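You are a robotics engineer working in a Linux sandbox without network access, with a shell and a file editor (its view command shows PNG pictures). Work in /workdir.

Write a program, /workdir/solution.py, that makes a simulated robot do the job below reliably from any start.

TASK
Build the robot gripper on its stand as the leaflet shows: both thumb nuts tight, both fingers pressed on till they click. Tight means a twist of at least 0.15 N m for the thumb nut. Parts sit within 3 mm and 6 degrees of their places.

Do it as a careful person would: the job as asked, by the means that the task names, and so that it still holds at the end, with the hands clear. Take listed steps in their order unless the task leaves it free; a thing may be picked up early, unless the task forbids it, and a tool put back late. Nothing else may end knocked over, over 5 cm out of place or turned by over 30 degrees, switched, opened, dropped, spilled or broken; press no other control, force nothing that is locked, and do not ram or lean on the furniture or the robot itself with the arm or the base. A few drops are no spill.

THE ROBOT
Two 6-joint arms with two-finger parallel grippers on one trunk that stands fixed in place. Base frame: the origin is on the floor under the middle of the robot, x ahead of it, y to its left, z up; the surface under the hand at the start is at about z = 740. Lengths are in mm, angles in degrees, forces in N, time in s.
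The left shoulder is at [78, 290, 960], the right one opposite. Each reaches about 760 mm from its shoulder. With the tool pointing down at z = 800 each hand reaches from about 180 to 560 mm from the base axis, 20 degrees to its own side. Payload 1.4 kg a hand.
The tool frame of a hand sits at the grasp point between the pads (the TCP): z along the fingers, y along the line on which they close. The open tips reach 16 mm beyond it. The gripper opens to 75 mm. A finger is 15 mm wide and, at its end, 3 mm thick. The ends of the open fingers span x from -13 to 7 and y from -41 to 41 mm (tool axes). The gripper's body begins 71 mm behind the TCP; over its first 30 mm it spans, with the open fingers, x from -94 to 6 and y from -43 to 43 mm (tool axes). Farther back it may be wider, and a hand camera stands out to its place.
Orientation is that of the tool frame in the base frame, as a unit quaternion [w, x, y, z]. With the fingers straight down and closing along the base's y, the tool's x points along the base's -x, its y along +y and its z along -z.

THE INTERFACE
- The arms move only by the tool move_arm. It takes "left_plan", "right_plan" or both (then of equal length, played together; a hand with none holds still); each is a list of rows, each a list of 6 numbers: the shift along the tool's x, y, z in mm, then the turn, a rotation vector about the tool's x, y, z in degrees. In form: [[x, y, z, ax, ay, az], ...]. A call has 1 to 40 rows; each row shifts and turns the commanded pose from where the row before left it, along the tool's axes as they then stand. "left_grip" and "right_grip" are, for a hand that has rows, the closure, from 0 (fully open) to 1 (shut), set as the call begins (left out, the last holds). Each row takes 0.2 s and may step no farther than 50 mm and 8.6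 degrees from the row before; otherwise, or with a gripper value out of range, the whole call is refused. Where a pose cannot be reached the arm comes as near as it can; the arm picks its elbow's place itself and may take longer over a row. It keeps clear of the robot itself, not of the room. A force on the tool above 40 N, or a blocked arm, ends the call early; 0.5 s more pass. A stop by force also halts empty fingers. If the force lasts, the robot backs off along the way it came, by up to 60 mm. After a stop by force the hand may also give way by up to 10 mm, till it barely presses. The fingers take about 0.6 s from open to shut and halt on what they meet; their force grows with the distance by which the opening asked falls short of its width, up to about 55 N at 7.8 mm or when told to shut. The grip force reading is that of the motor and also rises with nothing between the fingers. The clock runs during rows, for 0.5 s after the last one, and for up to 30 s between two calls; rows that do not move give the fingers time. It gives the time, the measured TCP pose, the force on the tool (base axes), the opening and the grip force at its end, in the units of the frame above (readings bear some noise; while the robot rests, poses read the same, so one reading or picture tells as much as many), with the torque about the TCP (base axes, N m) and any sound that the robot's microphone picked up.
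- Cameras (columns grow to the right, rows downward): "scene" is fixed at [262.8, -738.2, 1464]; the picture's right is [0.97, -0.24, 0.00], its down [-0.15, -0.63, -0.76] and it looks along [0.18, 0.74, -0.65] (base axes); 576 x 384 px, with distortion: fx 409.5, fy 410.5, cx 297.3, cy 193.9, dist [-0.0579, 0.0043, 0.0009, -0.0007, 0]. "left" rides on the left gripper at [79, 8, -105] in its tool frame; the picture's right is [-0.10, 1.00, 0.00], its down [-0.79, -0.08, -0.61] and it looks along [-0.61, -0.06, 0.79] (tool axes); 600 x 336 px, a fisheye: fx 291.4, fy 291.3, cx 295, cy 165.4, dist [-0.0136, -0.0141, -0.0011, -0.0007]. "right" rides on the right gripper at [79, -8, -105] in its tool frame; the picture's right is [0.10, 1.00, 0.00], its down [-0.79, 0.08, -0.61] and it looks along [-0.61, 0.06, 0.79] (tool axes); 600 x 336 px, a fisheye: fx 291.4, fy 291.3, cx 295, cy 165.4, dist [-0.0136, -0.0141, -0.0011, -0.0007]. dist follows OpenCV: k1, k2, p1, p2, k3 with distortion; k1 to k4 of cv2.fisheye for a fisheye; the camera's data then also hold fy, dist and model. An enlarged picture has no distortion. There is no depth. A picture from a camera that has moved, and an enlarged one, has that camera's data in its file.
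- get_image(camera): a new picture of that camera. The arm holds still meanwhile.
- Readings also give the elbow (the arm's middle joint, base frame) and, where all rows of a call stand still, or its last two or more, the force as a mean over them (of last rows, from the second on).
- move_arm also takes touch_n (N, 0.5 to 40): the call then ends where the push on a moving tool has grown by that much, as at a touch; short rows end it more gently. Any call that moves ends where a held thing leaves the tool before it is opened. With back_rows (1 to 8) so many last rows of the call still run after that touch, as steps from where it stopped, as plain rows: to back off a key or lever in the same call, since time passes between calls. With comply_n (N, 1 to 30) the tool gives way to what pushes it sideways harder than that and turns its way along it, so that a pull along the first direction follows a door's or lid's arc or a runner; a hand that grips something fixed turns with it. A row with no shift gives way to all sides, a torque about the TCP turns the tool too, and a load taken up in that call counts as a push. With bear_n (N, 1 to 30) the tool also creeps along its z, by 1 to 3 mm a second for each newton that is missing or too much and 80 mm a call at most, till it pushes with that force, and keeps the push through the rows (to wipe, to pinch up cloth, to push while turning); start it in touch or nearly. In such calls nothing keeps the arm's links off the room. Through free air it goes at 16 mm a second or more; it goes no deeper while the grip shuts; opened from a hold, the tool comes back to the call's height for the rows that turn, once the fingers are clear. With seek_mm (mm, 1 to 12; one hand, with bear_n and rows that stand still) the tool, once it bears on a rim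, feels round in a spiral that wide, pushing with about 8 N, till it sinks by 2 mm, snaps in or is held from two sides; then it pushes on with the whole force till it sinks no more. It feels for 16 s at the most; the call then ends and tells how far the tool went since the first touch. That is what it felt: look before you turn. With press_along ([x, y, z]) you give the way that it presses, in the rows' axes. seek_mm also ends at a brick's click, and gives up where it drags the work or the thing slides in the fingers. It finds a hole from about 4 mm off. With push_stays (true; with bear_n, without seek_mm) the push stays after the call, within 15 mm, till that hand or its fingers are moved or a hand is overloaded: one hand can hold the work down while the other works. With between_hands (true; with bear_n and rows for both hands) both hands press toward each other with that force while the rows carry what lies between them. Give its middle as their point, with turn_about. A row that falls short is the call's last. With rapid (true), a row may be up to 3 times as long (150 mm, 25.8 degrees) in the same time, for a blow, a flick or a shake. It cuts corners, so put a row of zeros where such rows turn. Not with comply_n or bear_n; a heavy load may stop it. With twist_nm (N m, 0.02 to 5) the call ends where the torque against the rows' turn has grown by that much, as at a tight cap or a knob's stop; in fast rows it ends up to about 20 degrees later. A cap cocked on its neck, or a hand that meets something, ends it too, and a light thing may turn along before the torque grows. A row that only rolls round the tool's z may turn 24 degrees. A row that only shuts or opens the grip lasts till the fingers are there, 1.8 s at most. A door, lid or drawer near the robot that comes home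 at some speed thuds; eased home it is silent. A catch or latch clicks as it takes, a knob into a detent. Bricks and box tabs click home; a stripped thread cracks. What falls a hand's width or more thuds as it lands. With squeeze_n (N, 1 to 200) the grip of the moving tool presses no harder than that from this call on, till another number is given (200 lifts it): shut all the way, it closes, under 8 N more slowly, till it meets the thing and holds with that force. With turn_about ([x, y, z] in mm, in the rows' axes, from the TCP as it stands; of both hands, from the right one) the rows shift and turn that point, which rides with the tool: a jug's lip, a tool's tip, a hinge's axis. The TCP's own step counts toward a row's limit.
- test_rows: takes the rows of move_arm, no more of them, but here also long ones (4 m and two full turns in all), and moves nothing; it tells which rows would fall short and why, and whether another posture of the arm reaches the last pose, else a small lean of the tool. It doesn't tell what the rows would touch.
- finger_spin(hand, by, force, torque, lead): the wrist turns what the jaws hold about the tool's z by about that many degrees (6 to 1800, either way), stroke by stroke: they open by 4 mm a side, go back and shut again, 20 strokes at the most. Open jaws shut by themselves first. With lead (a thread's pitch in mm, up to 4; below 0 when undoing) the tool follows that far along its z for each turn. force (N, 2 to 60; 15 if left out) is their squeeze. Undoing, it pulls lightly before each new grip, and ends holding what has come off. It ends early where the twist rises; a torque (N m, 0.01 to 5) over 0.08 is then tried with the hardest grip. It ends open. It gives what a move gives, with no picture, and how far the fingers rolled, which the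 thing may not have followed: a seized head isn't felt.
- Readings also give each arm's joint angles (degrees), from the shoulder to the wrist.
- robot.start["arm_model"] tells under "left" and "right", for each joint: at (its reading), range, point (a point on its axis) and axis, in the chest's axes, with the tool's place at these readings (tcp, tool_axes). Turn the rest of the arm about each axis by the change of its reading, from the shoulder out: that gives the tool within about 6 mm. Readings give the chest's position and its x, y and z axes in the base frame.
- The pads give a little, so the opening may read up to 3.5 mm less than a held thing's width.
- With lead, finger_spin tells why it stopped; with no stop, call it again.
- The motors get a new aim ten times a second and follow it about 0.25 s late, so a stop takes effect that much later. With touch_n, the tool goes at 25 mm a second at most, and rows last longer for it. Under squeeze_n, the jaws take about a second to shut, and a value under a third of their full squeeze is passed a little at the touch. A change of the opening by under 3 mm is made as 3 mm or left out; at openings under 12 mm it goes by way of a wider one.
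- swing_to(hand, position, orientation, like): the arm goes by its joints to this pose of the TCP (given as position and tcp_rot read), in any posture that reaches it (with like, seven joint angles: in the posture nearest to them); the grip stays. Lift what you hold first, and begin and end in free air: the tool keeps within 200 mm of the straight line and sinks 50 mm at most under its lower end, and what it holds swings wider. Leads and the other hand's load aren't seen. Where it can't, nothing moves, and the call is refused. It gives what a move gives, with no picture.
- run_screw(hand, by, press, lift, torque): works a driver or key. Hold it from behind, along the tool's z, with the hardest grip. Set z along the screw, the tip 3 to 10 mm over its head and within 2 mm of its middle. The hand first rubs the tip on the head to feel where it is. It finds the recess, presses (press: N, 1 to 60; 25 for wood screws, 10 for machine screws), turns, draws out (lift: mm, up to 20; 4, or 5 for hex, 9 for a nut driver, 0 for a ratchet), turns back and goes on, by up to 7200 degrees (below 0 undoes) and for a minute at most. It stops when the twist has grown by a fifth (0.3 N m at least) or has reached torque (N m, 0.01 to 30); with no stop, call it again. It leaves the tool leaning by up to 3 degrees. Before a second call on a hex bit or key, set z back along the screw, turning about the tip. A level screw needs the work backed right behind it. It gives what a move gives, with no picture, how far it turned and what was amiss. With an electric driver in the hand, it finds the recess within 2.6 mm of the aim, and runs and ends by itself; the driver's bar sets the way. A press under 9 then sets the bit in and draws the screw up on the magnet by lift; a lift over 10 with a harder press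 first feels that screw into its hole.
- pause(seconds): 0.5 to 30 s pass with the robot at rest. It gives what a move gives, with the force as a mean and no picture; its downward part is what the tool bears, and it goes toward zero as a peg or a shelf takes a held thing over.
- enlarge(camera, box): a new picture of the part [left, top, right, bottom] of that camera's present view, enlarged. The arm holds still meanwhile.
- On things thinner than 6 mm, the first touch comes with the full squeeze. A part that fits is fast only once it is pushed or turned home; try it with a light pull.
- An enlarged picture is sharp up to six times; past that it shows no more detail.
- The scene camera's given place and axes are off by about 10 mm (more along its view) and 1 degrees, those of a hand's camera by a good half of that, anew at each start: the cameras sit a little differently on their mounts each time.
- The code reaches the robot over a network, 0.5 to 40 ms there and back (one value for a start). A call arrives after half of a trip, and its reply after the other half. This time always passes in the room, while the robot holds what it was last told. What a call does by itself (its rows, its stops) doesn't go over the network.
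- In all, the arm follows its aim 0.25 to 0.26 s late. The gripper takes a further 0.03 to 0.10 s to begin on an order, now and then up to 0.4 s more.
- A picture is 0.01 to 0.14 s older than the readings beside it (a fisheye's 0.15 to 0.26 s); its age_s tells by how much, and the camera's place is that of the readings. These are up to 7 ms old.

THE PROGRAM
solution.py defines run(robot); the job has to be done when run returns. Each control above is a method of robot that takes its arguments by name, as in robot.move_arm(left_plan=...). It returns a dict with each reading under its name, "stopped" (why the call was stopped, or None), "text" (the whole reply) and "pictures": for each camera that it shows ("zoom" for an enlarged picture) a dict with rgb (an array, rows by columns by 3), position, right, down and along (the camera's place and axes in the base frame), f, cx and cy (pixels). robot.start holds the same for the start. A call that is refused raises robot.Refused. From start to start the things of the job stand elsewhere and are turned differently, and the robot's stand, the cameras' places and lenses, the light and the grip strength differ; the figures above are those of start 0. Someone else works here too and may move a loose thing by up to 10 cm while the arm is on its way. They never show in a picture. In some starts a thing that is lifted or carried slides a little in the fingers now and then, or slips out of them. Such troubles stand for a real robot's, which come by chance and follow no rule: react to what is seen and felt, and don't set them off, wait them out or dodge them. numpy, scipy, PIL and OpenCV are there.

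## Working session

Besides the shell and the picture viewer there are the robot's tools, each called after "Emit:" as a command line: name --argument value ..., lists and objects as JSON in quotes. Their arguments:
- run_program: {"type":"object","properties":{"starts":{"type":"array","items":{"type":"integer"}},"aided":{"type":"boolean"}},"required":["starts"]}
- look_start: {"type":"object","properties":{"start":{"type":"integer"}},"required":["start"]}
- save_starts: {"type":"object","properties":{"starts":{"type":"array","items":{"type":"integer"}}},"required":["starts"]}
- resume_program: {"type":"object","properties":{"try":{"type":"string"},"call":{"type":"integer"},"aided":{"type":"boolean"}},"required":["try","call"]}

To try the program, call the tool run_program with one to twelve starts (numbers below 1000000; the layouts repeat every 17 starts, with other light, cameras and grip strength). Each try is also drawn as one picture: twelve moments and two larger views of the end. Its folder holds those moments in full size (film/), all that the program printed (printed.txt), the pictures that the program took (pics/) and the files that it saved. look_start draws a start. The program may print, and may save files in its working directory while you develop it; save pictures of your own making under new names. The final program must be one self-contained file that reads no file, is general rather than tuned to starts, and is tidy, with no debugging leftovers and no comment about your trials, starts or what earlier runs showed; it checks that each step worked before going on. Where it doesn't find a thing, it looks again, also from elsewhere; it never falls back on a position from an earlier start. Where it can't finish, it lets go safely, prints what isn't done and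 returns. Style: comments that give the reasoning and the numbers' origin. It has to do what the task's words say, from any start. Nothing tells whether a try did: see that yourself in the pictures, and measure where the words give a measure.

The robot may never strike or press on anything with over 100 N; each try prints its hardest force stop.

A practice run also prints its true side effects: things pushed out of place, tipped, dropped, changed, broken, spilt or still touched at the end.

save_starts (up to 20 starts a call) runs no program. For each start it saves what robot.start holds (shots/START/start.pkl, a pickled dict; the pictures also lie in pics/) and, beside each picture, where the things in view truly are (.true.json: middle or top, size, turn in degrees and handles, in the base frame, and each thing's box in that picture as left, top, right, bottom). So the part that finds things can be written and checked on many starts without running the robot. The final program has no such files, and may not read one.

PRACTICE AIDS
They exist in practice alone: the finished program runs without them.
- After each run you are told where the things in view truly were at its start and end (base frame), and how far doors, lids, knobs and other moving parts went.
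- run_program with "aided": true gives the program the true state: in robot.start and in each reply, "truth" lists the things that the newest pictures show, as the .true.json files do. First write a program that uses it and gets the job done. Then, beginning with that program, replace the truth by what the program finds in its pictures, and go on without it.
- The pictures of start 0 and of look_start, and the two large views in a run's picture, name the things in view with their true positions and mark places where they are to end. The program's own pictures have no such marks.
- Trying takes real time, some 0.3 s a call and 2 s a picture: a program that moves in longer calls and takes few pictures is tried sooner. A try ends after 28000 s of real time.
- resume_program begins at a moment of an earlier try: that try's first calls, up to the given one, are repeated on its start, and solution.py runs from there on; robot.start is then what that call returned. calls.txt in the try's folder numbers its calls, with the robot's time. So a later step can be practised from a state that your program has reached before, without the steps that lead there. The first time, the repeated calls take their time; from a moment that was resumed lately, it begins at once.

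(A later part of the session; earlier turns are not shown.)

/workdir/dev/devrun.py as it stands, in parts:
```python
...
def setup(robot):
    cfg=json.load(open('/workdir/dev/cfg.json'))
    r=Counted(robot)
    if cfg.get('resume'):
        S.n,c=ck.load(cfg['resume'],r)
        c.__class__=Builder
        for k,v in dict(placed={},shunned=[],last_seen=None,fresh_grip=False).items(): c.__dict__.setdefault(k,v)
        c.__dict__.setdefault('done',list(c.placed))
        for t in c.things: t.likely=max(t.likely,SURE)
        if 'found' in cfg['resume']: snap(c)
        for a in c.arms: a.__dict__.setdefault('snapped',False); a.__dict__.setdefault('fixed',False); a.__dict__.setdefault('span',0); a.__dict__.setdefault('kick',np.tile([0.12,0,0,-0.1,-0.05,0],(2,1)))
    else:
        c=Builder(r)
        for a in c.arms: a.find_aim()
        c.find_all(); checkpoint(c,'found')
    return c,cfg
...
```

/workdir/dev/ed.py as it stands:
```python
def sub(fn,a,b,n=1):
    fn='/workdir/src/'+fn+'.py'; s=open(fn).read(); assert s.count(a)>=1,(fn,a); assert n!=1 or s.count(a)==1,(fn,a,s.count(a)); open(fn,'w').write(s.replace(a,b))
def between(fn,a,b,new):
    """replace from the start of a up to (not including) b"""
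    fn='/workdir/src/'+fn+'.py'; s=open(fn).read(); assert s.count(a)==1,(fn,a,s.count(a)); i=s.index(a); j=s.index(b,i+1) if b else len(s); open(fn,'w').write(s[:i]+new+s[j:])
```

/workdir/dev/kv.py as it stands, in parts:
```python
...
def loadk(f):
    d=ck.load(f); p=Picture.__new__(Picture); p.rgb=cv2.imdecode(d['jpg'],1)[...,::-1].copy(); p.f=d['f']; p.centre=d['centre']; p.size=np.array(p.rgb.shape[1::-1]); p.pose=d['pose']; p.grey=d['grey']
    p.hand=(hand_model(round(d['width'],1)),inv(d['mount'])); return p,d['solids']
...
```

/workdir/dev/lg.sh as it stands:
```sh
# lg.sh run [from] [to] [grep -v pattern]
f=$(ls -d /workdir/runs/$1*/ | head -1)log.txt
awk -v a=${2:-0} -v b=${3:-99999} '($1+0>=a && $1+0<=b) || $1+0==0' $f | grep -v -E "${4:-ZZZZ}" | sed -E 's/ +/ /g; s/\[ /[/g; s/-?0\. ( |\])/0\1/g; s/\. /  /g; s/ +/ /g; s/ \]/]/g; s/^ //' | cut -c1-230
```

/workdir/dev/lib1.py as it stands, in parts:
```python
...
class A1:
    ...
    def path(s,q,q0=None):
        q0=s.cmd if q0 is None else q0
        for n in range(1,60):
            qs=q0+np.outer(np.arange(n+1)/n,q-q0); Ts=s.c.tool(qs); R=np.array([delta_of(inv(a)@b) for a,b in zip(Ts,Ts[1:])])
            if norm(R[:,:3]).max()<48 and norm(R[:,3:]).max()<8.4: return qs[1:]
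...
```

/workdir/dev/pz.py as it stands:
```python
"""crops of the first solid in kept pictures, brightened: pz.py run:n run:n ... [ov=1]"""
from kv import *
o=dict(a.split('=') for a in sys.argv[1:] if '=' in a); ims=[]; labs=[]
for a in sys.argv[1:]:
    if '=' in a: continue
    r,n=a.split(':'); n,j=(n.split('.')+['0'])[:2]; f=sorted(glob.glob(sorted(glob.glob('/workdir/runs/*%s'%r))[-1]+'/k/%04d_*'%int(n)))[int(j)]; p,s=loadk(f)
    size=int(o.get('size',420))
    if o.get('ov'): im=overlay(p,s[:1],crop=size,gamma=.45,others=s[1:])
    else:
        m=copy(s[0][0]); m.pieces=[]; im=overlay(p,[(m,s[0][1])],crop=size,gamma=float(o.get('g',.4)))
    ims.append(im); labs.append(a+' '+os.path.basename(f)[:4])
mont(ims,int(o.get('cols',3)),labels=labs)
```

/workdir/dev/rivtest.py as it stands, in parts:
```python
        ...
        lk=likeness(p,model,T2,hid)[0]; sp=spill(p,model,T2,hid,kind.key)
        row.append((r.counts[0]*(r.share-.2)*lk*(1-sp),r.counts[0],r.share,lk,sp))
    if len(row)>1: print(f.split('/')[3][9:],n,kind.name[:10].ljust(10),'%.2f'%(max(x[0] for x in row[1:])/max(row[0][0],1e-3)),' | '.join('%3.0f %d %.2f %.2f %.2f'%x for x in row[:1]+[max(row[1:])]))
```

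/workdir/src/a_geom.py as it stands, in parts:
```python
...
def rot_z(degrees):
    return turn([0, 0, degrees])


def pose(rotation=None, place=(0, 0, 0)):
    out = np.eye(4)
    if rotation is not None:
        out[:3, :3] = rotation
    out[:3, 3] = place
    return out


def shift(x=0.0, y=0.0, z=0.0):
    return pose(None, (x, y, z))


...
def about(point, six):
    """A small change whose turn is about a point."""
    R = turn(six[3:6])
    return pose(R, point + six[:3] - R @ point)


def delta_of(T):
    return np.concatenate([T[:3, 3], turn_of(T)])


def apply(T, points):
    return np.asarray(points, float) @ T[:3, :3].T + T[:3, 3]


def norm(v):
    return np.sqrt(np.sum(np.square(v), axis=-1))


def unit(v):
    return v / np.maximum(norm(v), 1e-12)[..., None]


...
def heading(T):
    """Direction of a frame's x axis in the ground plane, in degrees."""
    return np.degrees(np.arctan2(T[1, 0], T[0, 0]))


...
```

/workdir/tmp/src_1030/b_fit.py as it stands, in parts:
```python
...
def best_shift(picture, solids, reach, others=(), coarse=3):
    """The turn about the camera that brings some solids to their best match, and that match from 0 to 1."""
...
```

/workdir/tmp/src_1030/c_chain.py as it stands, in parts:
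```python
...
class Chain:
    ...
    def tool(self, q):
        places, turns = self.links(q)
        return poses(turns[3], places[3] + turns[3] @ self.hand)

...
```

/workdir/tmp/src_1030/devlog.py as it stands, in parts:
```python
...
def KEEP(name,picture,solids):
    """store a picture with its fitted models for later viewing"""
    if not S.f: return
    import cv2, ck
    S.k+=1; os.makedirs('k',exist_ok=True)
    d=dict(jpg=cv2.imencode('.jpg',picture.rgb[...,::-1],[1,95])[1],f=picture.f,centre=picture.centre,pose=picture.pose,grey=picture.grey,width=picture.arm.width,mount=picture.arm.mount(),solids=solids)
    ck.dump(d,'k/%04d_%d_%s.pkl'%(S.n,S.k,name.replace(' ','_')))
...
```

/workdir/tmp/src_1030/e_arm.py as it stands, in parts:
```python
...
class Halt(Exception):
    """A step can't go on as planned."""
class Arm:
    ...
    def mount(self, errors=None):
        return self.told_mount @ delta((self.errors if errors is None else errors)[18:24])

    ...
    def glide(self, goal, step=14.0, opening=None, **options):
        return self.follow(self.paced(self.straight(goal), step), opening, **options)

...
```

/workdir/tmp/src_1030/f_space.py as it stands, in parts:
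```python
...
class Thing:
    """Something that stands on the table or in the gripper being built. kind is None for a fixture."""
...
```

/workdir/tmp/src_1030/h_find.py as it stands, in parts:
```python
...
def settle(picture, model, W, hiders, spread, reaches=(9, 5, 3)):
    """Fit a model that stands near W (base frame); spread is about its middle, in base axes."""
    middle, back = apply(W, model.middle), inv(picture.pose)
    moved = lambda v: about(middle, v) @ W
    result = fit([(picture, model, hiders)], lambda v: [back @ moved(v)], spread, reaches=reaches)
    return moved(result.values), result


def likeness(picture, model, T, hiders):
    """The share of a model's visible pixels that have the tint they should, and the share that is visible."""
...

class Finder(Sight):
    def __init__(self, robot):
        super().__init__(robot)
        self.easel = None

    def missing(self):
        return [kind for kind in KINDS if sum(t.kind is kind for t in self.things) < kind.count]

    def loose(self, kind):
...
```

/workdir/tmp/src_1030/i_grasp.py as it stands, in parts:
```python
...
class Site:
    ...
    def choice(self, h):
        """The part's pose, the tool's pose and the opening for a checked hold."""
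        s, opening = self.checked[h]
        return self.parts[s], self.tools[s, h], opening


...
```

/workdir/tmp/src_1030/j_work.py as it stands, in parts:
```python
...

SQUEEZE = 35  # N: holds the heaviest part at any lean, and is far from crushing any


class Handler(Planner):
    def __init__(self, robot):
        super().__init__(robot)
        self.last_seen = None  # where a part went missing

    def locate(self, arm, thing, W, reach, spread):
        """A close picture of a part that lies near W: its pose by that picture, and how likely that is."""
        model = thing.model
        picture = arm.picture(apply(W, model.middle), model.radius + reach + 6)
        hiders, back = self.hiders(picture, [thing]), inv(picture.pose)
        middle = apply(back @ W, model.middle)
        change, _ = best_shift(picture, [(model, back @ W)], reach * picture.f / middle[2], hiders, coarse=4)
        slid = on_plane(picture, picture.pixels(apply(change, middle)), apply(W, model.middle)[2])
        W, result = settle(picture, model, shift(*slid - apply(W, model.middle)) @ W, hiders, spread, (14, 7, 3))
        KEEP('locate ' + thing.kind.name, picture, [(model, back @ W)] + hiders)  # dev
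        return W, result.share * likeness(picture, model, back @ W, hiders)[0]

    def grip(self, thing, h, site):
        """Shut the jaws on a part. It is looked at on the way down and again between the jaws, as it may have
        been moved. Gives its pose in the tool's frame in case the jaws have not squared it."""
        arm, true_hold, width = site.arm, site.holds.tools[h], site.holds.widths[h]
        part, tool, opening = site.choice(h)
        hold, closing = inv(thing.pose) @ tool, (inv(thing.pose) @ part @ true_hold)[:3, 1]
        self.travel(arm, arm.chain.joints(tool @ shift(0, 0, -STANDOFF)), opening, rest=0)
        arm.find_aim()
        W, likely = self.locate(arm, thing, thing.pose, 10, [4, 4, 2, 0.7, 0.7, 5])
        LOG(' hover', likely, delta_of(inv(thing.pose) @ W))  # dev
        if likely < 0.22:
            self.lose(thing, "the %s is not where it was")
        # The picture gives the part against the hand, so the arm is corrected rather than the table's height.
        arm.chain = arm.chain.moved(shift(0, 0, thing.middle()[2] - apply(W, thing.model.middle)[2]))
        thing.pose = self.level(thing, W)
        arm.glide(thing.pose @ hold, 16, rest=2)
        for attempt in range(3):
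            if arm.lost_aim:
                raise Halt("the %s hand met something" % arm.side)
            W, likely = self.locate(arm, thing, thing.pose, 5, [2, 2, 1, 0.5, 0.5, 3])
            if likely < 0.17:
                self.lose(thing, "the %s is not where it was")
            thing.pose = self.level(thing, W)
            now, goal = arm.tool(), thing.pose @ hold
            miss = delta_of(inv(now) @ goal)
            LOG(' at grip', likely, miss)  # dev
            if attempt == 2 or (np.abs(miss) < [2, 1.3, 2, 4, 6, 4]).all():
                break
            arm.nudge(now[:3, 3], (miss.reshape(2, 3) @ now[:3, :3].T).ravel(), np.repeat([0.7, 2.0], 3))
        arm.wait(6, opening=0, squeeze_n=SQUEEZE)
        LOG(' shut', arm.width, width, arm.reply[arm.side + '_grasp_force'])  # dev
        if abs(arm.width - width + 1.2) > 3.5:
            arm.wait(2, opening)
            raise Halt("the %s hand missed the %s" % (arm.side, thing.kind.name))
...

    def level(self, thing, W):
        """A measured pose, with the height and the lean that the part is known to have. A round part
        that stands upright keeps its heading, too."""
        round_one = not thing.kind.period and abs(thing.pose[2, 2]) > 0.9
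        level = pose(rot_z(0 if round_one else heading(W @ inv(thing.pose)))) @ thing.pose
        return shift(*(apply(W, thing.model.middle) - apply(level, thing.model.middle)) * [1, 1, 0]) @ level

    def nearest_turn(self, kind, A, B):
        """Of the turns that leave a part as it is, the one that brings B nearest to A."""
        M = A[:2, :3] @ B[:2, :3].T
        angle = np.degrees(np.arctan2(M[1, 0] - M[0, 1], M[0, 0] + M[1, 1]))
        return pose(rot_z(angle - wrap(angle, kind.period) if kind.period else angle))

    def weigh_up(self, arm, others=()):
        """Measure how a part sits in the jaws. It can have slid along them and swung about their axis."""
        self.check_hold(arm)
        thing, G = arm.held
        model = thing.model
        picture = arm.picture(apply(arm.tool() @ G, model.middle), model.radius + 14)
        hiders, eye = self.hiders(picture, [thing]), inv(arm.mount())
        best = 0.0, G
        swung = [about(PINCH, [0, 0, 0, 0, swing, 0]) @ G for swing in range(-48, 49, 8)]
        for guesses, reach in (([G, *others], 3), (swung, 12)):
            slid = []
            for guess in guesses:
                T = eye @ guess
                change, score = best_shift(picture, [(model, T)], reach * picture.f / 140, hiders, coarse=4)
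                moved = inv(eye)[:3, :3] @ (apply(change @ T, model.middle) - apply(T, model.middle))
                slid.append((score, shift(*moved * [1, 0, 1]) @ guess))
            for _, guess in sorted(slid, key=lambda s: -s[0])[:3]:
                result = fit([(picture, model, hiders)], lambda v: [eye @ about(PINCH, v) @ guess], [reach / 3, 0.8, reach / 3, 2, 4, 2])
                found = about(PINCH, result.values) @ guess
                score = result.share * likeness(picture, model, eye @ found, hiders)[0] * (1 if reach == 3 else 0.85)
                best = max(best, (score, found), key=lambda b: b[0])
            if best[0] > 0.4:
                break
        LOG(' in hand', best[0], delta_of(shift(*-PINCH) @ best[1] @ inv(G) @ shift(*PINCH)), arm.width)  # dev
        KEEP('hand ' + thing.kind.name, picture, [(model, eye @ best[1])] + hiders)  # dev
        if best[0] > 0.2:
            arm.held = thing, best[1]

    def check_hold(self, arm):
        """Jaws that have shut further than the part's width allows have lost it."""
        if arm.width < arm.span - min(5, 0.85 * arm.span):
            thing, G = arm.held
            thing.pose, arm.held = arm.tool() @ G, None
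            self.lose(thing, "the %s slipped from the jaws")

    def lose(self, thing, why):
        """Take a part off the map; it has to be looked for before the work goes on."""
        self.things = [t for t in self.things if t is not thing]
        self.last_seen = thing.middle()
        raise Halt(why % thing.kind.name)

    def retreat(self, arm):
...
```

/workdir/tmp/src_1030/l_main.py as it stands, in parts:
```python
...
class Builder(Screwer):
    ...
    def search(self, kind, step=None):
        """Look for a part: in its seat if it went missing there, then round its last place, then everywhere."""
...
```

```bash
cd /workdir; sh dev/lg.sh 042_start106 1045 1090 'nudge|blob|review|observe|guesses|resought|stroke|gate' | head -24| cut -c1-200; python dev/pz.py 106:1049 106:1053 106:1056 106:1058 103:783 110:800 cols=3 size=400 ov=1
```

```text
1046 1399.2 SEATED finger pad [0.44 -0.56 0.27 -2.19 0.37 -0.6] 0.59
1046 1399.2 checkpoint 14 cpu 157.05
1046 1399.2 plan finger pad@[328, -464, 752]/0.92 2.04 [[r [328 -464.] 16 20 0.20] [r seat 16 20 1.84]]
1049 1404.3 hover 0.43 [-1.13 2.87 3.25 0.55 0.3 -1.41]
1051 1406.4 at grip 0.54 [4.17 -0.28 -1.2 -0.43 -0.01 -0.26]
1053 1407.7 at grip 0.49 [1.58 -0.13 -0.46 -0.51 -0.71 -0.84]
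1054 1410.3 shut 14.80 16.00 35.20
1056 1412.1 in hand 0.45 [-0.14 0.41 8.32 -1.1 -51.74 -0.31] 14.80
1056 1412.1 plan finger pad@[325, -470, 752]/0.92 10.40 [[r [340 -340.] 16 32 1.44] [r [340 -340.] 23 20 0.20] [r seat 23 19 1.77]]
1058 1418.1 in hand 0.62 [-0.14 -0.02 0.26 -0.46 -0.79 -0.49] 14.80
1062 1423.8 plan finger pad@[340, -340, 752]/0.92 1.96 [[r [340 -340.] 23 20 0.20] [r seat 23 19 1.77]]
1065 1428.8 hover 0.51 [-3.33 -12.47 -1.93 -1.22 0.38 1.29]
1067 1430.8 HALT the finger pad is not where it was
1070 1435.5 plan finger pad@[363, -330, 752]/0.87 27.58 [[r [363 -330.] 16 37 4.50 skew 10.00] [r [340 267.] 16 50 4.17] [l [340 267.] 16 40 3.52] [l seat 16 50 5.91]]
1073 1443.9 hover 0.71 [-0.12 0.1 -0.66 -0.78 -0.02 -0.57]
1075 1446.0 at grip 0.45 [-1.65 -1.65 -2.59 0.7 -0.62 -0.04]
1077 1447.3 at grip 0.41 [-0.97 -0.92 -1.58 0.46 -0.36 -0.06]
1078 1450.4 shut 14.80 16.00 34.10
1080 1452.1 in hand 0.48 [0.49 0.48 -1.34 -0.78 1.54 -1.67] 14.80
1080 1452.1 Traceback (most recent call last):
File "/workdir/dev/devrun.py", line 33, in run
c.bring(step.kind,step)
~~~~~~~^^^^^^^^^^^^^^^^
File "/workdir/src/l_main.py", line 88, in bring
```

View /workdir/tmp/m.png

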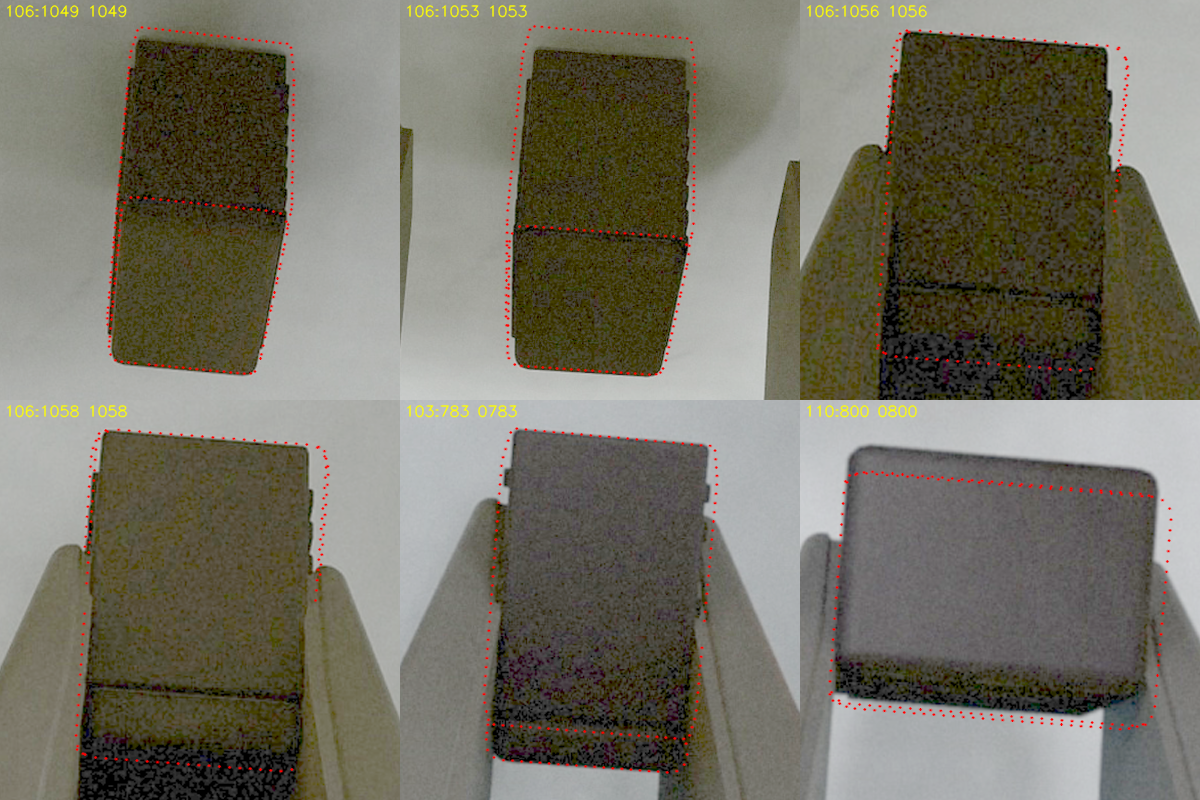

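```bash
cd /workdir/dev; python - <<'EOF'
from ed import *
sub('h_find','''class Finder(Sight):''','''def judge(picture, model, T, hiders, result):
    """For a fitted pose: its evidence, by which it compares with other poses of the same part, and its
    likelihood. A fifth of the edge points meet an edge by chance."""
    tinted = likeness(picture, model, T, hiders)[0]
    return result.counts[0] * (result.share - 0.2) * tinted, result.share * tinted


class Finder(Sight):''')
between('j_work','    def locate(self, arm','    def grip(self','''    def locate(self, arm, thing, reach, spread, rivals=()):
        """Correct the pose of a part that lies where it should, or as one of some rival poses has it, by a
        close picture. Gives how likely the result is."""
        model, found = thing.model, []
        picture = arm.picture(thing.middle(), model.radius + reach + 6)
        hiders, back, weight = self.hiders(picture, [thing]), inv(picture.pose), np.array(spread[:3]) ** -2.0
        for W in [thing.pose, *rivals]:
            middle = apply(back @ W, model.middle)
            change, _ = best_shift(picture, [(model, back @ W)], reach * picture.f / middle[2], hiders, coarse=4)
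            # Of the places on that line of sight, take the one that the spread makes likeliest.
            ray, to_eye = (picture.pose[:3, :3] @ v for v in (apply(change, middle), -middle))
            slid = to_eye - ray * (ray @ (weight * to_eye)) / (ray @ (weight * ray))
            W, result = settle(picture, model, shift(*slid) @ W, hiders, spread, (14, 7, 3))
            found.append((*judge(picture, model, back @ W, hiders, result), W))
        k = np.argmax([f[0] / (RIVAL_ODDS if k else 1) for k, f in enumerate(found)])
        _, likely, W = found[k]
        LOG(' locate', k, [round(f[0]) for f in found], likely, delta_of(inv([thing.pose, *rivals][k]) @ W))  # dev
        KEEP('locate ' + thing.kind.name, picture, [(model, back @ W)] + hiders)  # dev
        if likely < 0.2:
            self.lose(thing, "the %s is not where it was")
        # The picture gives the part against the hand, so the arm is corrected rather than the table's height.
        arm.chain = arm.chain.moved(shift(0, 0, thing.middle()[2] - apply(W, model.middle)[2]))
        thing.pose = self.level(thing, [thing.pose, *rivals][k], W)
        if k:
            raise Halt("the %s lies the other way round" % thing.kind.name)

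    def rivals(self, thing):
        """The poses that a part's own may be mistaken for: end for end. Only one that has fallen may be upside down."""
        kind, found = thing.kind, []
        for axis in (X, Y, Z) if kind.period == 360 else (X, Y):
            flipped = thing.pose @ about(kind.model.middle, np.r_[0, 0, 0, 180 * axis])
            rest = max(kind.rests, key=lambda rest: rest[2, :3] @ flipped[2, :3])
            if rest[2, :3] @ flipped[2, :3] > 0.97 and (kind in self.fallen or kind.period == 360):
                W = pose(rot_z(heading(flipped @ inv(rest)))) @ rest
                found.append(shift(*thing.middle() - apply(W, kind.model.middle)) @ W)
        return found

''')
between('j_work',"        W, likely = self.locate(arm, thing, thing.pose, 10,","            now, goal = arm.tool(), thing.pose @ hold",'''        self.locate(arm, thing, 10, [4, 4, 2, 0.7, 0.7, 5], () if thing.built else self.rivals(thing))
        arm.glide(thing.pose @ hold, 16, rest=2)
        for attempt in range(3):
            if arm.lost_aim:
                raise Halt("the %s hand met something" % arm.side)
            self.locate(arm, thing, 5, [2, 2, 1.2, 0.5, 0.5, 3])
''')
sub('j_work',"LOG(' at grip', likely, miss)","LOG(' at grip', miss)")
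between('j_work','    def level(self','    def nearest_turn','''    def level(self, thing, known, W):
        """A measured pose, with the height and the lean of a known one. A round part that stands upright
        keeps its heading, too."""
        round_one = not thing.kind.period and abs(known[2, 2]) > 0.9
        level = pose(rot_z(0 if round_one else heading(W @ inv(known)))) @ known
        return shift(*(apply(W, thing.model.middle) - apply(level, thing.model.middle)) * [1, 1, 0]) @ level

''')
between('j_work','        best = 0.0, G\n','    def check_hold','''        deeper = unit(apply(G, model.middle) - arm.mount()[:3, 3]) * [1, 0, 1]
        near = [G, *others, shift(*4 * deeper) @ G, shift(*-4 * deeper) @ G]
        swung, found = [about(PINCH, [0, 0, 0, 0, swing, 0]) @ G for swing in range(-48, 49, 8)], []
        for guesses, reach in ((near, 3), (swung, 10)):
            slid = []
            for guess in guesses:
                T = eye @ guess
                change, score = best_shift(picture, [(model, T)], reach * picture.f / 140, hiders, coarse=4)
                moved = inv(eye)[:3, :3] @ (apply(change @ T, model.middle) - apply(T, model.middle))
                slid.append((score, shift(*moved * [1, 0, 1]) @ guess))
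            for _, guess in sorted(slid, key=lambda s: -s[0])[:4]:
                result = fit([(picture, model, hiders)], lambda v: [eye @ about(PINCH, v) @ guess], [1.3, 0.8, 1.3, 2, 4, 2])
                fitted = about(PINCH, result.values) @ guess
                evidence, likely = judge(picture, model, eye @ fitted, hiders, result)
                # A firm grip seldom lets a part go far, so a big change needs stronger evidence.
                change = delta_of(shift(*-PINCH) @ fitted @ inv(G) @ shift(*PINCH))
                found.append((evidence / (1 + (norm(change[:3]) / 12) ** 2 + (change[4] / 25) ** 2), likely, fitted))
        _, likely, best = max(found, key=lambda f: f[0])
        LOG(' in hand', likely, delta_of(shift(*-PINCH) @ best @ inv(G) @ shift(*PINCH)), arm.width)  # dev
        KEEP('hand ' + thing.kind.name, picture, [(model, eye @ best)] + hiders)  # dev
        if likely > 0.24:
            arm.held = thing, best

''')
sub('j_work','''is far from crushing any
''','''is far from crushing any
RIVAL_ODDS = 1.3  # a wrong way round gets a fifth to nine tenths of the evidence of the right one
''')
sub('j_work','''        self.last_seen = None  # where a part went missing
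''','''        self.last_seen = None  # where a part went missing
        self.fallen = set()  # the kinds of which one has gone missing, and may lie any way up since
''')
sub('j_work','''        self.last_seen = thing.middle()
''','''        self.last_seen = thing.middle()
        self.fallen.add(thing.kind)
''')
sub('j_work','''        """Correct the pose of a part that lies where it should, or as one of some rival poses has it, by a
        close picture. Gives how likely the result is."""''','''        """Correct a part's pose by a close picture. Halts if the part is gone, or lies as a rival pose has it."""''')
sub('devrun'.join(['../dev/','']),"fresh_grip=False)","fresh_grip=False,fallen=set())")
EOF
cat > wutest2.py <<'EOF'
from kv import *
from j_work import *
import re,j_work
from types import SimpleNamespace as NS
num=lambda s:np.array([float(x) for x in re.findall(r'-?\d+\.?\d*(?:e-?\d+)?',s)])
rng=np.random.default_rng(0); out={}
for f in sorted(glob.glob('/workdir/runs/%s*/k/*hand*'%sys.argv[1])):
    n=int(os.path.basename(f)[:4]); lg=open(f.split('/k/')[0]+'/log.txt').read()
    v=num(re.search(r'\n *%d +[\d.]+ +in hand (.*)'%n,lg).group(1))
    if not re.search(r'\n *%d +[\d.]+ +shut'%(n-2),lg) and n not in (981,400): continue
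    p,s=loadk(f); model,T=s[0]; hid=s[1:]; kind=next(k for k in KINDS if k.model is model); eye=p.hand[1]
    G=inv(about(PINCH,v[1:7]))@inv(eye)@T; row=[]; ref=G
    sw=rng.choice([-1,1])*rng.uniform(5,30); sl=rng.uniform(-4,4,2)
    for G0 in (G,about(PINCH,[sl[0],0,sl[1],0,sw,0])@G):
        arm=NS(held=(Thing(kind,np.eye(4)),G0),picture=lambda *a:p,tool=lambda:np.eye(4),mount=lambda:inv(eye),width=0)
        Handler.weigh_up(NS(check_hold=lambda a:0,hiders=lambda *a:hid),arm)
        d=delta_of(shift(*-PINCH)@arm.held[1]@inv(ref)@shift(*PINCH)); row.append('%.1f/%.0f'%(norm(d[:3]),d[4])); ref=arm.held[1]
    out.setdefault(kind.name,[]).append('%d:'%n+'>'.join(row))
for k,v in out.items(): print(k,'  '.join(v))
EOF
time python wutest2.py 042
```

```text
motor 81:0.3/-1>0.1/-0  92:1.5/3>3.3/-34  87:0.8/-2>0.4/0  107:0.8/-1>0.1/0
capacitor 111:1.5/2>0.6/0  151:1.3/0>0.2/0  166:0.6/1>0.1/0  127:2.2/1>0.9/0  144:2.7/1>0.2/0
driver board 150:0.8/-4>0.3/0  206:0.2/1>0.7/-0  173:1.6/-3>0.1/-0  183:1.2/-3>1.1/0
shell 190:0.3/0>3.1/-1  263:0.6/-1>0.1/0  214:0.4/0>2.3/2  220:0.5/-0>0.1/0
deck 219:0.5/0>0.0/-0  233:0.1/-0>7.1/-1  294:0.8/-0>0.0/-0  246:0.3/0>0.1/0  257:0.2/-0>0.1/-0
pinion 268:0.2/0>0.1/-0  333:0.6/-0>0.1/0  279:0.1/-0>0.2/-0  289:0.5/-0>0.0/-0
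rack 299:1.3/-1>0.0/-0  341:0.8/0>2.9/-10  369:0.5/1>1.3/-11  387:1.4/2>10.5/-21  432:0.0/0>2.1/24  455:0.5/-0>0.1/-0  497:0.8/1>3.2/26  538:2.8/-0>0.6/-0  311:0.2/0>0.0/0  343:0.3/-0>0.1/-0  358:0.6/-0>0.3/-0  320:1.0/0>0.3/0  372:0.7/1>0.2/1  386:0.3/-0>0.4/0
cover 373:0.5/-0>0.0/-0  579:0.3/-0>0.2/-0  400:7.0/0>8.6/2  433:0.6/-0>0.0/-0
thumb nut 413:0.5/1>0.1/-0  498:1.2/1>0.8/-1  618:0.3/-1>0.2/-0  730:0.8/0>2.1/2  468:0.4/0>0.3/-0  574:1.1/-1>0.5/1
finger 581:0.8/-0>1.0/-0  621:0.4/-1>0.6/3  638:0.7/-0>0.9/-0  653:0.7/-0>0.2/0  820:0.9/-0>0.3/-0  834:1.1/-0>0.1/0  850:0.8/-0>2.5/-3  891:1.7/6>0.9/-9  906:0.6/-1>0.2/-0  676:0.8/0>0.2/0  691:0.6/-2>0.8/3  730:0.8/0>0.1/-0
finger pad 690:1.8/1>0.6/2  704:1.2/1>3.2/-8  727:5.1/-2>7.8/5  783:1.4/-7>2.2/9  948:0.7/-3>0.1/0  981:0.7/2>2.8/7  1007:4.3/0>5.2/-17  1056:8.0/-2>7.0/-22  1080:2.3/5>6.7/-14  768:1.1/1>1.1/13  800:1.1/0>1.5/-18  814:1.7/-3>1.7/11
mast 816:1.1/2>3.0/8  849:0.5/3>1.1/-5
camera 849:0.3/-1>0.1/0  889:1.2/-0>0.3/0
real	0m31.184s
user	0m31.120s
sys	0m0.223s
```

```bash
cd /workdir/dev; sed -i 's/r.counts\[0\]\*(r.share-.2)\*lk\*(1-sp)/r.counts[0]*(r.share-.2)*lk/' rivtest.py; python rivtest.py 04 | grep -E "pad|camera" | sort -k3,4 -s; python rivtest.py 039 | grep -E "pad|camera" | sort -k3,4 -s
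```

```text
103 844 camera     0.35 277 574 0.74 0.89 0.26 |  96 369 0.50 0.88 0.26
110 884 camera     0.36 320 620 0.79 0.88 0.29 | 114 388 0.53 0.89 0.30
25 1094 camera     0.37 349 605 0.82 0.93 0.12 | 130 424 0.53 0.94 0.14
25 994 camera     0.38 315 605 0.79 0.88 0.00 | 121 421 0.53 0.87 0.00
25 1110 camera     0.38 341 606 0.80 0.93 0.06 | 131 423 0.53 0.94 0.08
25 947 camera     0.39 319 602 0.81 0.88 0.00 | 125 422 0.53 0.90 0.00
25 1008 camera     0.39 346 594 0.83 0.93 0.04 | 135 418 0.54 0.94 0.05
25 1050 camera     0.39 342 599 0.81 0.93 0.04 | 132 418 0.54 0.93 0.05
25 1080 camera     0.39 345 604 0.81 0.94 0.07 | 136 422 0.54 0.95 0.08
25 1126 camera     0.39 343 600 0.82 0.92 0.08 | 135 420 0.54 0.94 0.09
25 1022 camera     0.40 336 603 0.80 0.93 0.12 | 133 412 0.54 0.95 0.15
25 1036 camera     0.40 339 599 0.81 0.93 0.09 | 134 419 0.54 0.94 0.11
25 1066 camera     0.40 340 603 0.81 0.93 0.08 | 135 423 0.54 0.94 0.10
25 915 camera     0.41 329 599 0.79 0.93 0.21 | 134 416 0.55 0.93 0.22
25 794 finger pad -0.00  -0 213 0.01 0.00 0.00 |  -0 298 0.01 0.00 0.00
25 799 finger pad 0.58 114 158 0.93 0.99 0.18 |  66 292 0.43 0.98 0.18
25 836 finger pad 0.72 145 189 0.97 1.00 0.01 | 104 285 0.57 1.00 0.01
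25 788 finger pad -77.63  -0 172 0.03 0.00 0.00 |  -0 238 0.03 0.00 0.00
25 793 finger pad 0.63 114 158 0.94 0.97 0.17 |  72 292 0.45 0.98 0.17
25 883 finger pad 0.63 146 219 0.87 1.00 0.00 |  92 278 0.53 1.00 0.00
103 685 finger pad 0.79 116 197 0.79 1.00 0.44 |  91 258 0.55 1.00 0.44
103 699 finger pad 0.84 112 189 0.79 1.00 0.44 |  93 273 0.54 1.00 0.43
103 714 finger pad 0.59 102 217 0.68 0.98 0.28 |  60 304 0.40 0.97 0.38
103 722 finger pad 0.77 117 184 0.84 1.00 0.40 |  90 290 0.51 1.00 0.38
103 778 finger pad 1.00  72 123 0.79 0.99 0.35 |  72 175 0.61 0.99 0.34
106 939 finger pad 0.74 126 191 0.87 0.99 0.41 |  94 271 0.55 0.99 0.40
106 989 finger pad 1.10  75 191 0.60 0.98 0.43 |  82 268 0.51 0.98 0.43
106 998 finger pad 0.97 101 137 0.94 1.00 0.10 |  98 217 0.70 0.90 0.27
106 1049 finger pad 0.75 120 198 0.80 1.00 0.50 |  89 261 0.54 1.00 0.50
106 1065 finger pad 1.25  67 189 0.57 0.96 0.58 |  84 287 0.49 0.99 0.57
106 1073 finger pad 0.78 154 290 0.73 1.00 0.32 | 121 200 0.80 1.00 0.32
110 761 finger pad 0.88 117 191 0.81 1.00 0.27 | 103 274 0.58 1.00 0.27
110 795 finger pad 0.70 101 159 0.83 1.00 0.20 |  70 276 0.46 1.00 0.20
110 809 finger pad 0.69 131 224 0.79 1.00 0.06 |  91 282 0.52 1.00 0.06
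25 795 finger pad -0.00  -0 182 0.02 0.00 0.00 |  -0 257 0.02 0.00 0.00
25 800 finger pad 0.64 115 156 0.95 0.99 0.19 |  73 291 0.45 0.99 0.18
25 848 finger pad 0.64  97 139 0.91 0.98 0.00 |  62 219 0.49 0.97 0.00
25 1021 finger pad 1.26  89 235 0.58 0.99 0.85 | 112 147 0.96 1.00 0.72
25 1039 finger pad 1.81  91 137 0.87 1.00 0.17 | 165 217 0.97 0.99 0.18
```

```bash
cd /workdir; cat src/c_chain.py | sed -n 1,107p; cat dev/pt.sh dev/plantest.py
```

```text
from b_fit import *
from copy import copy


# ----------------------------------------------------------------------------------------------
# The arm's kinematics. Joint angles are six numbers in degrees; arrays of them are taken as well.
# ----------------------------------------------------------------------------------------------

JOINTS = [0, 1, 3, 4, 5, 6]  # of the seven angles in a reading, the third belongs to no joint


def spin(axis, degrees):
    """Rotation matrices about the x, y or z axis (0, 1, 2) for an array of angles."""
    a = np.radians(degrees)
    out = np.zeros(np.shape(a) + (3, 3))
    i, j = (axis + 1) % 3, (axis + 2) % 3
    out[..., axis, axis] = 1
    out[..., i, i] = out[..., j, j] = np.cos(a)
    out[..., j, i] = np.sin(a)
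    out[..., i, j] = -out[..., j, i]
    return out


def poses(rotations, places):
    out = np.zeros(np.broadcast_shapes(rotations.shape[:-2], np.shape(places)[:-1]) + (4, 4))
    out[..., :3, :3], out[..., :3, 3], out[..., 3, 3] = rotations, places, 1
    return out


class Chain:
    """An upright swivel, three parallel hinges, and two wrist axes that meet in a point. The
    lengths are taken from the robot's own arm model."""

    def __init__(self, model, chest):
        point, axis = np.array(model["point"], float)[JOINTS] + chest, np.array(model["axis"], float)[JOINTS]
        at = np.array(model["at"], float)[JOINTS]
        self.limits = np.array(model["range"], float)[JOINTS]
        self.sign = np.sign(axis[0, 2])  # the left arm mirrors the right one
        self.foot = np.r_[point[0, :2], point[1, 2]]
        self.shoulder = norm(point[1] - self.foot)
        self.upper, self.fore = norm(point[2] - point[1]), norm(point[3] - point[2])
        self.crank = at[1] + at[2] - np.degrees(np.arccos((point[3, 2] - point[2, 2]) / self.fore))
        wrist = point[4] + axis[4] * (axis[4] @ (point[5] - point[4]))
        self.neck = norm(wrist - point[3])
        self.hand = np.array(model["tool_axes"], float) @ (np.array(model["tcp"]) + chest - wrist)
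        self.tilt = np.eye(3)

    def moved(self, T):
        chain = copy(self)
        chain.foot, chain.tilt = apply(T, self.foot), T[:3, :3] @ self.tilt
        return chain

    def as_built(self, offset, tilt):
        """The same arm with its foot shifted and tilted, and with the lengths that pictures bear out."""
        chain = self.moved(about(self.foot, np.r_[offset, tilt, 0]))
        chain.upper, chain.fore, chain.neck = self.upper - 0.3, self.fore - 0.44, self.neck + 0.14
        chain.hand = self.hand + [-0.6, 0.2, -2.2]
        return chain

    def links(self, q):
        """Places of shoulder, elbow, wrist hinge and wrist point, and the rotations after joints 1, 4, 5, 6."""
        q = np.asarray(q, float)
        swivel = self.tilt @ spin(2, self.sign * q[..., 0])
        pitches = np.cumsum(q[..., 1:4], -1) - [0, self.crank, 0]
        places = [self.foot + self.shoulder * swivel[..., 0]]
        for k, length in enumerate((self.upper, self.fore, self.neck)):
            a = np.radians(pitches[..., k, None])
            places.append(places[-1] + length * (np.sin(a) * swivel[..., 0] + np.cos(a) * swivel[..., 2]))
        pitched = swivel @ spin(1, pitches[..., 2])
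        nodded = pitched @ spin(0, self.sign * (q[..., 4] - 90))
        return places, (swivel, pitched, nodded, nodded @ spin(2, self.sign * q[..., 5]))

    def tool(self, q):
        places, turns = self.links(q)
        return poses(turns[3], places[3] + turns[3] @ self.hand)

    def jacobian(self, q, point=None):
        """Shift (mm) of the TCP or another point and turn (degrees), in base axes, for each degree of each joint."""
        places, turns = self.links(q)
        axes = np.array([self.sign * turns[0][:, 2]] + [turns[0][:, 1]] * 3
                        + [self.sign * turns[1][:, 0], self.sign * turns[2][:, 2]])
        point = places[3] + turns[3] @ self.hand if point is None else point
        arms = point - np.array([self.foot] + places + places[3:])
        return np.vstack([np.radians(np.cross(axes, arms)).T, axes.T])

    def joints(self, T):
        """Joint angles, elbow up, for tool poses; NaN where the arm is too short."""
        R = self.tilt.T @ T[..., :3, :3]
        wrist = (T[..., :3, 3] - self.foot) @ self.tilt - R @ self.hand
        azimuth = np.degrees(np.arctan2(wrist[..., 1], wrist[..., 0]))
        R = spin(2, -azimuth) @ R
        nod = -np.degrees(np.arcsin(np.clip(R[..., 1, 2], -1, 1)))
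        pitch = np.degrees(np.arctan2(R[..., 0, 2], R[..., 2, 2])) % 360
        roll = np.degrees(np.arctan2(R[..., 1, 0], R[..., 1, 1]))
        r = norm(wrist[..., :2]) - self.shoulder - self.neck * np.sin(np.radians(pitch))
        z = wrist[..., 2] - self.neck * np.cos(np.radians(pitch))
        cos = (r * r + z * z - self.upper ** 2 - self.fore ** 2) / (2 * self.upper * self.fore)
        bend = np.arccos(np.where(np.abs(cos) <= 1, cos, np.nan))
        rise = np.degrees(np.arctan2(r, z) - np.arctan2(self.fore * np.sin(bend), self.upper + self.fore * cos))
        elbow = np.degrees(bend) + self.crank
        return np.stack([self.sign * azimuth, rise, elbow, pitch - rise - elbow,
                         90 + self.sign * nod, self.sign * roll], -1)

    def margin(self, q):
        """Degrees to the nearest joint limit, or to a stretched elbow; far below zero out of reach."""
        low = np.maximum(self.limits[:, 0], [-np.inf, -np.inf, self.crank + 15, -np.inf, -np.inf, -np.inf])
        return np.nan_to_num(np.minimum(q - low, self.limits[:, 1] - q).min(-1), nan=-999.0)
cd /workdir; (python dev/plantest.py runs/014_start* runs/016_start1* > tmp/p1.txt &  python dev/plantest.py runs/015_start* runs/016_start[24]* > tmp/p2.txt; wait); cat tmp/p1.txt tmp/p2.txt | sed 's/\[ */[/g; s/  */ /g; s/\. / /g; s/\.\]/]/g' > tmp/p.txt
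from sv import *
from i_grasp import *
import ck,time,devlog,io
def load_c(d):
    n,c=ck.load(d+'/ck_found.pkl'); c.__class__=Planner; c.placed={}
    for a in c.arms: a.snapped=False
    for t in c.things[1:]:
        rests=[shift(0,0,18)] if t.kind is COVER else [shift(0,0,5.7)] if t.kind in (BOARD,MAST) else t.kind.rests if t.kind else [np.eye(4)]
        r=max(rests,key=lambda r:r[2,:3]@t.pose[2,:3]); W=pose(rot_z(heading(t.pose@inv(r))))@r
        t.pose=shift(*(t.middle()-apply(W,t.model.middle))[:2],c.table)@W
    return c
if __name__=='__main__':
  for d in sys.argv[1:]:
    c=load_c(d); t0=time.time(); w=c.walled_in(); print(d,c.stand.pose[:2,3].round(),'walled',w,round(time.time()-t0,1))
    for step in [None]*len(w)+STEPS:
        t0=time.time(); t=c.loose(step.kind)[0] if step else w.pop(); devlog.S.f=io.StringIO()
        try: c.plan(t,step); h,b=devlog.S.path[-1]; l=devlog.S.f.getvalue()[17:-1]
        except Halt as e: print('  FAIL',t); l=''
        if l and (float(l.split('/')[1].split()[1])>11 or not step): print('  ',l,round(time.time()-t0,1),flush=True)
        if step: t.pose=step.seat(c); t.built=True; c.placed[step]=t
        elif l: t.pose=b.choice(h)[0]
```

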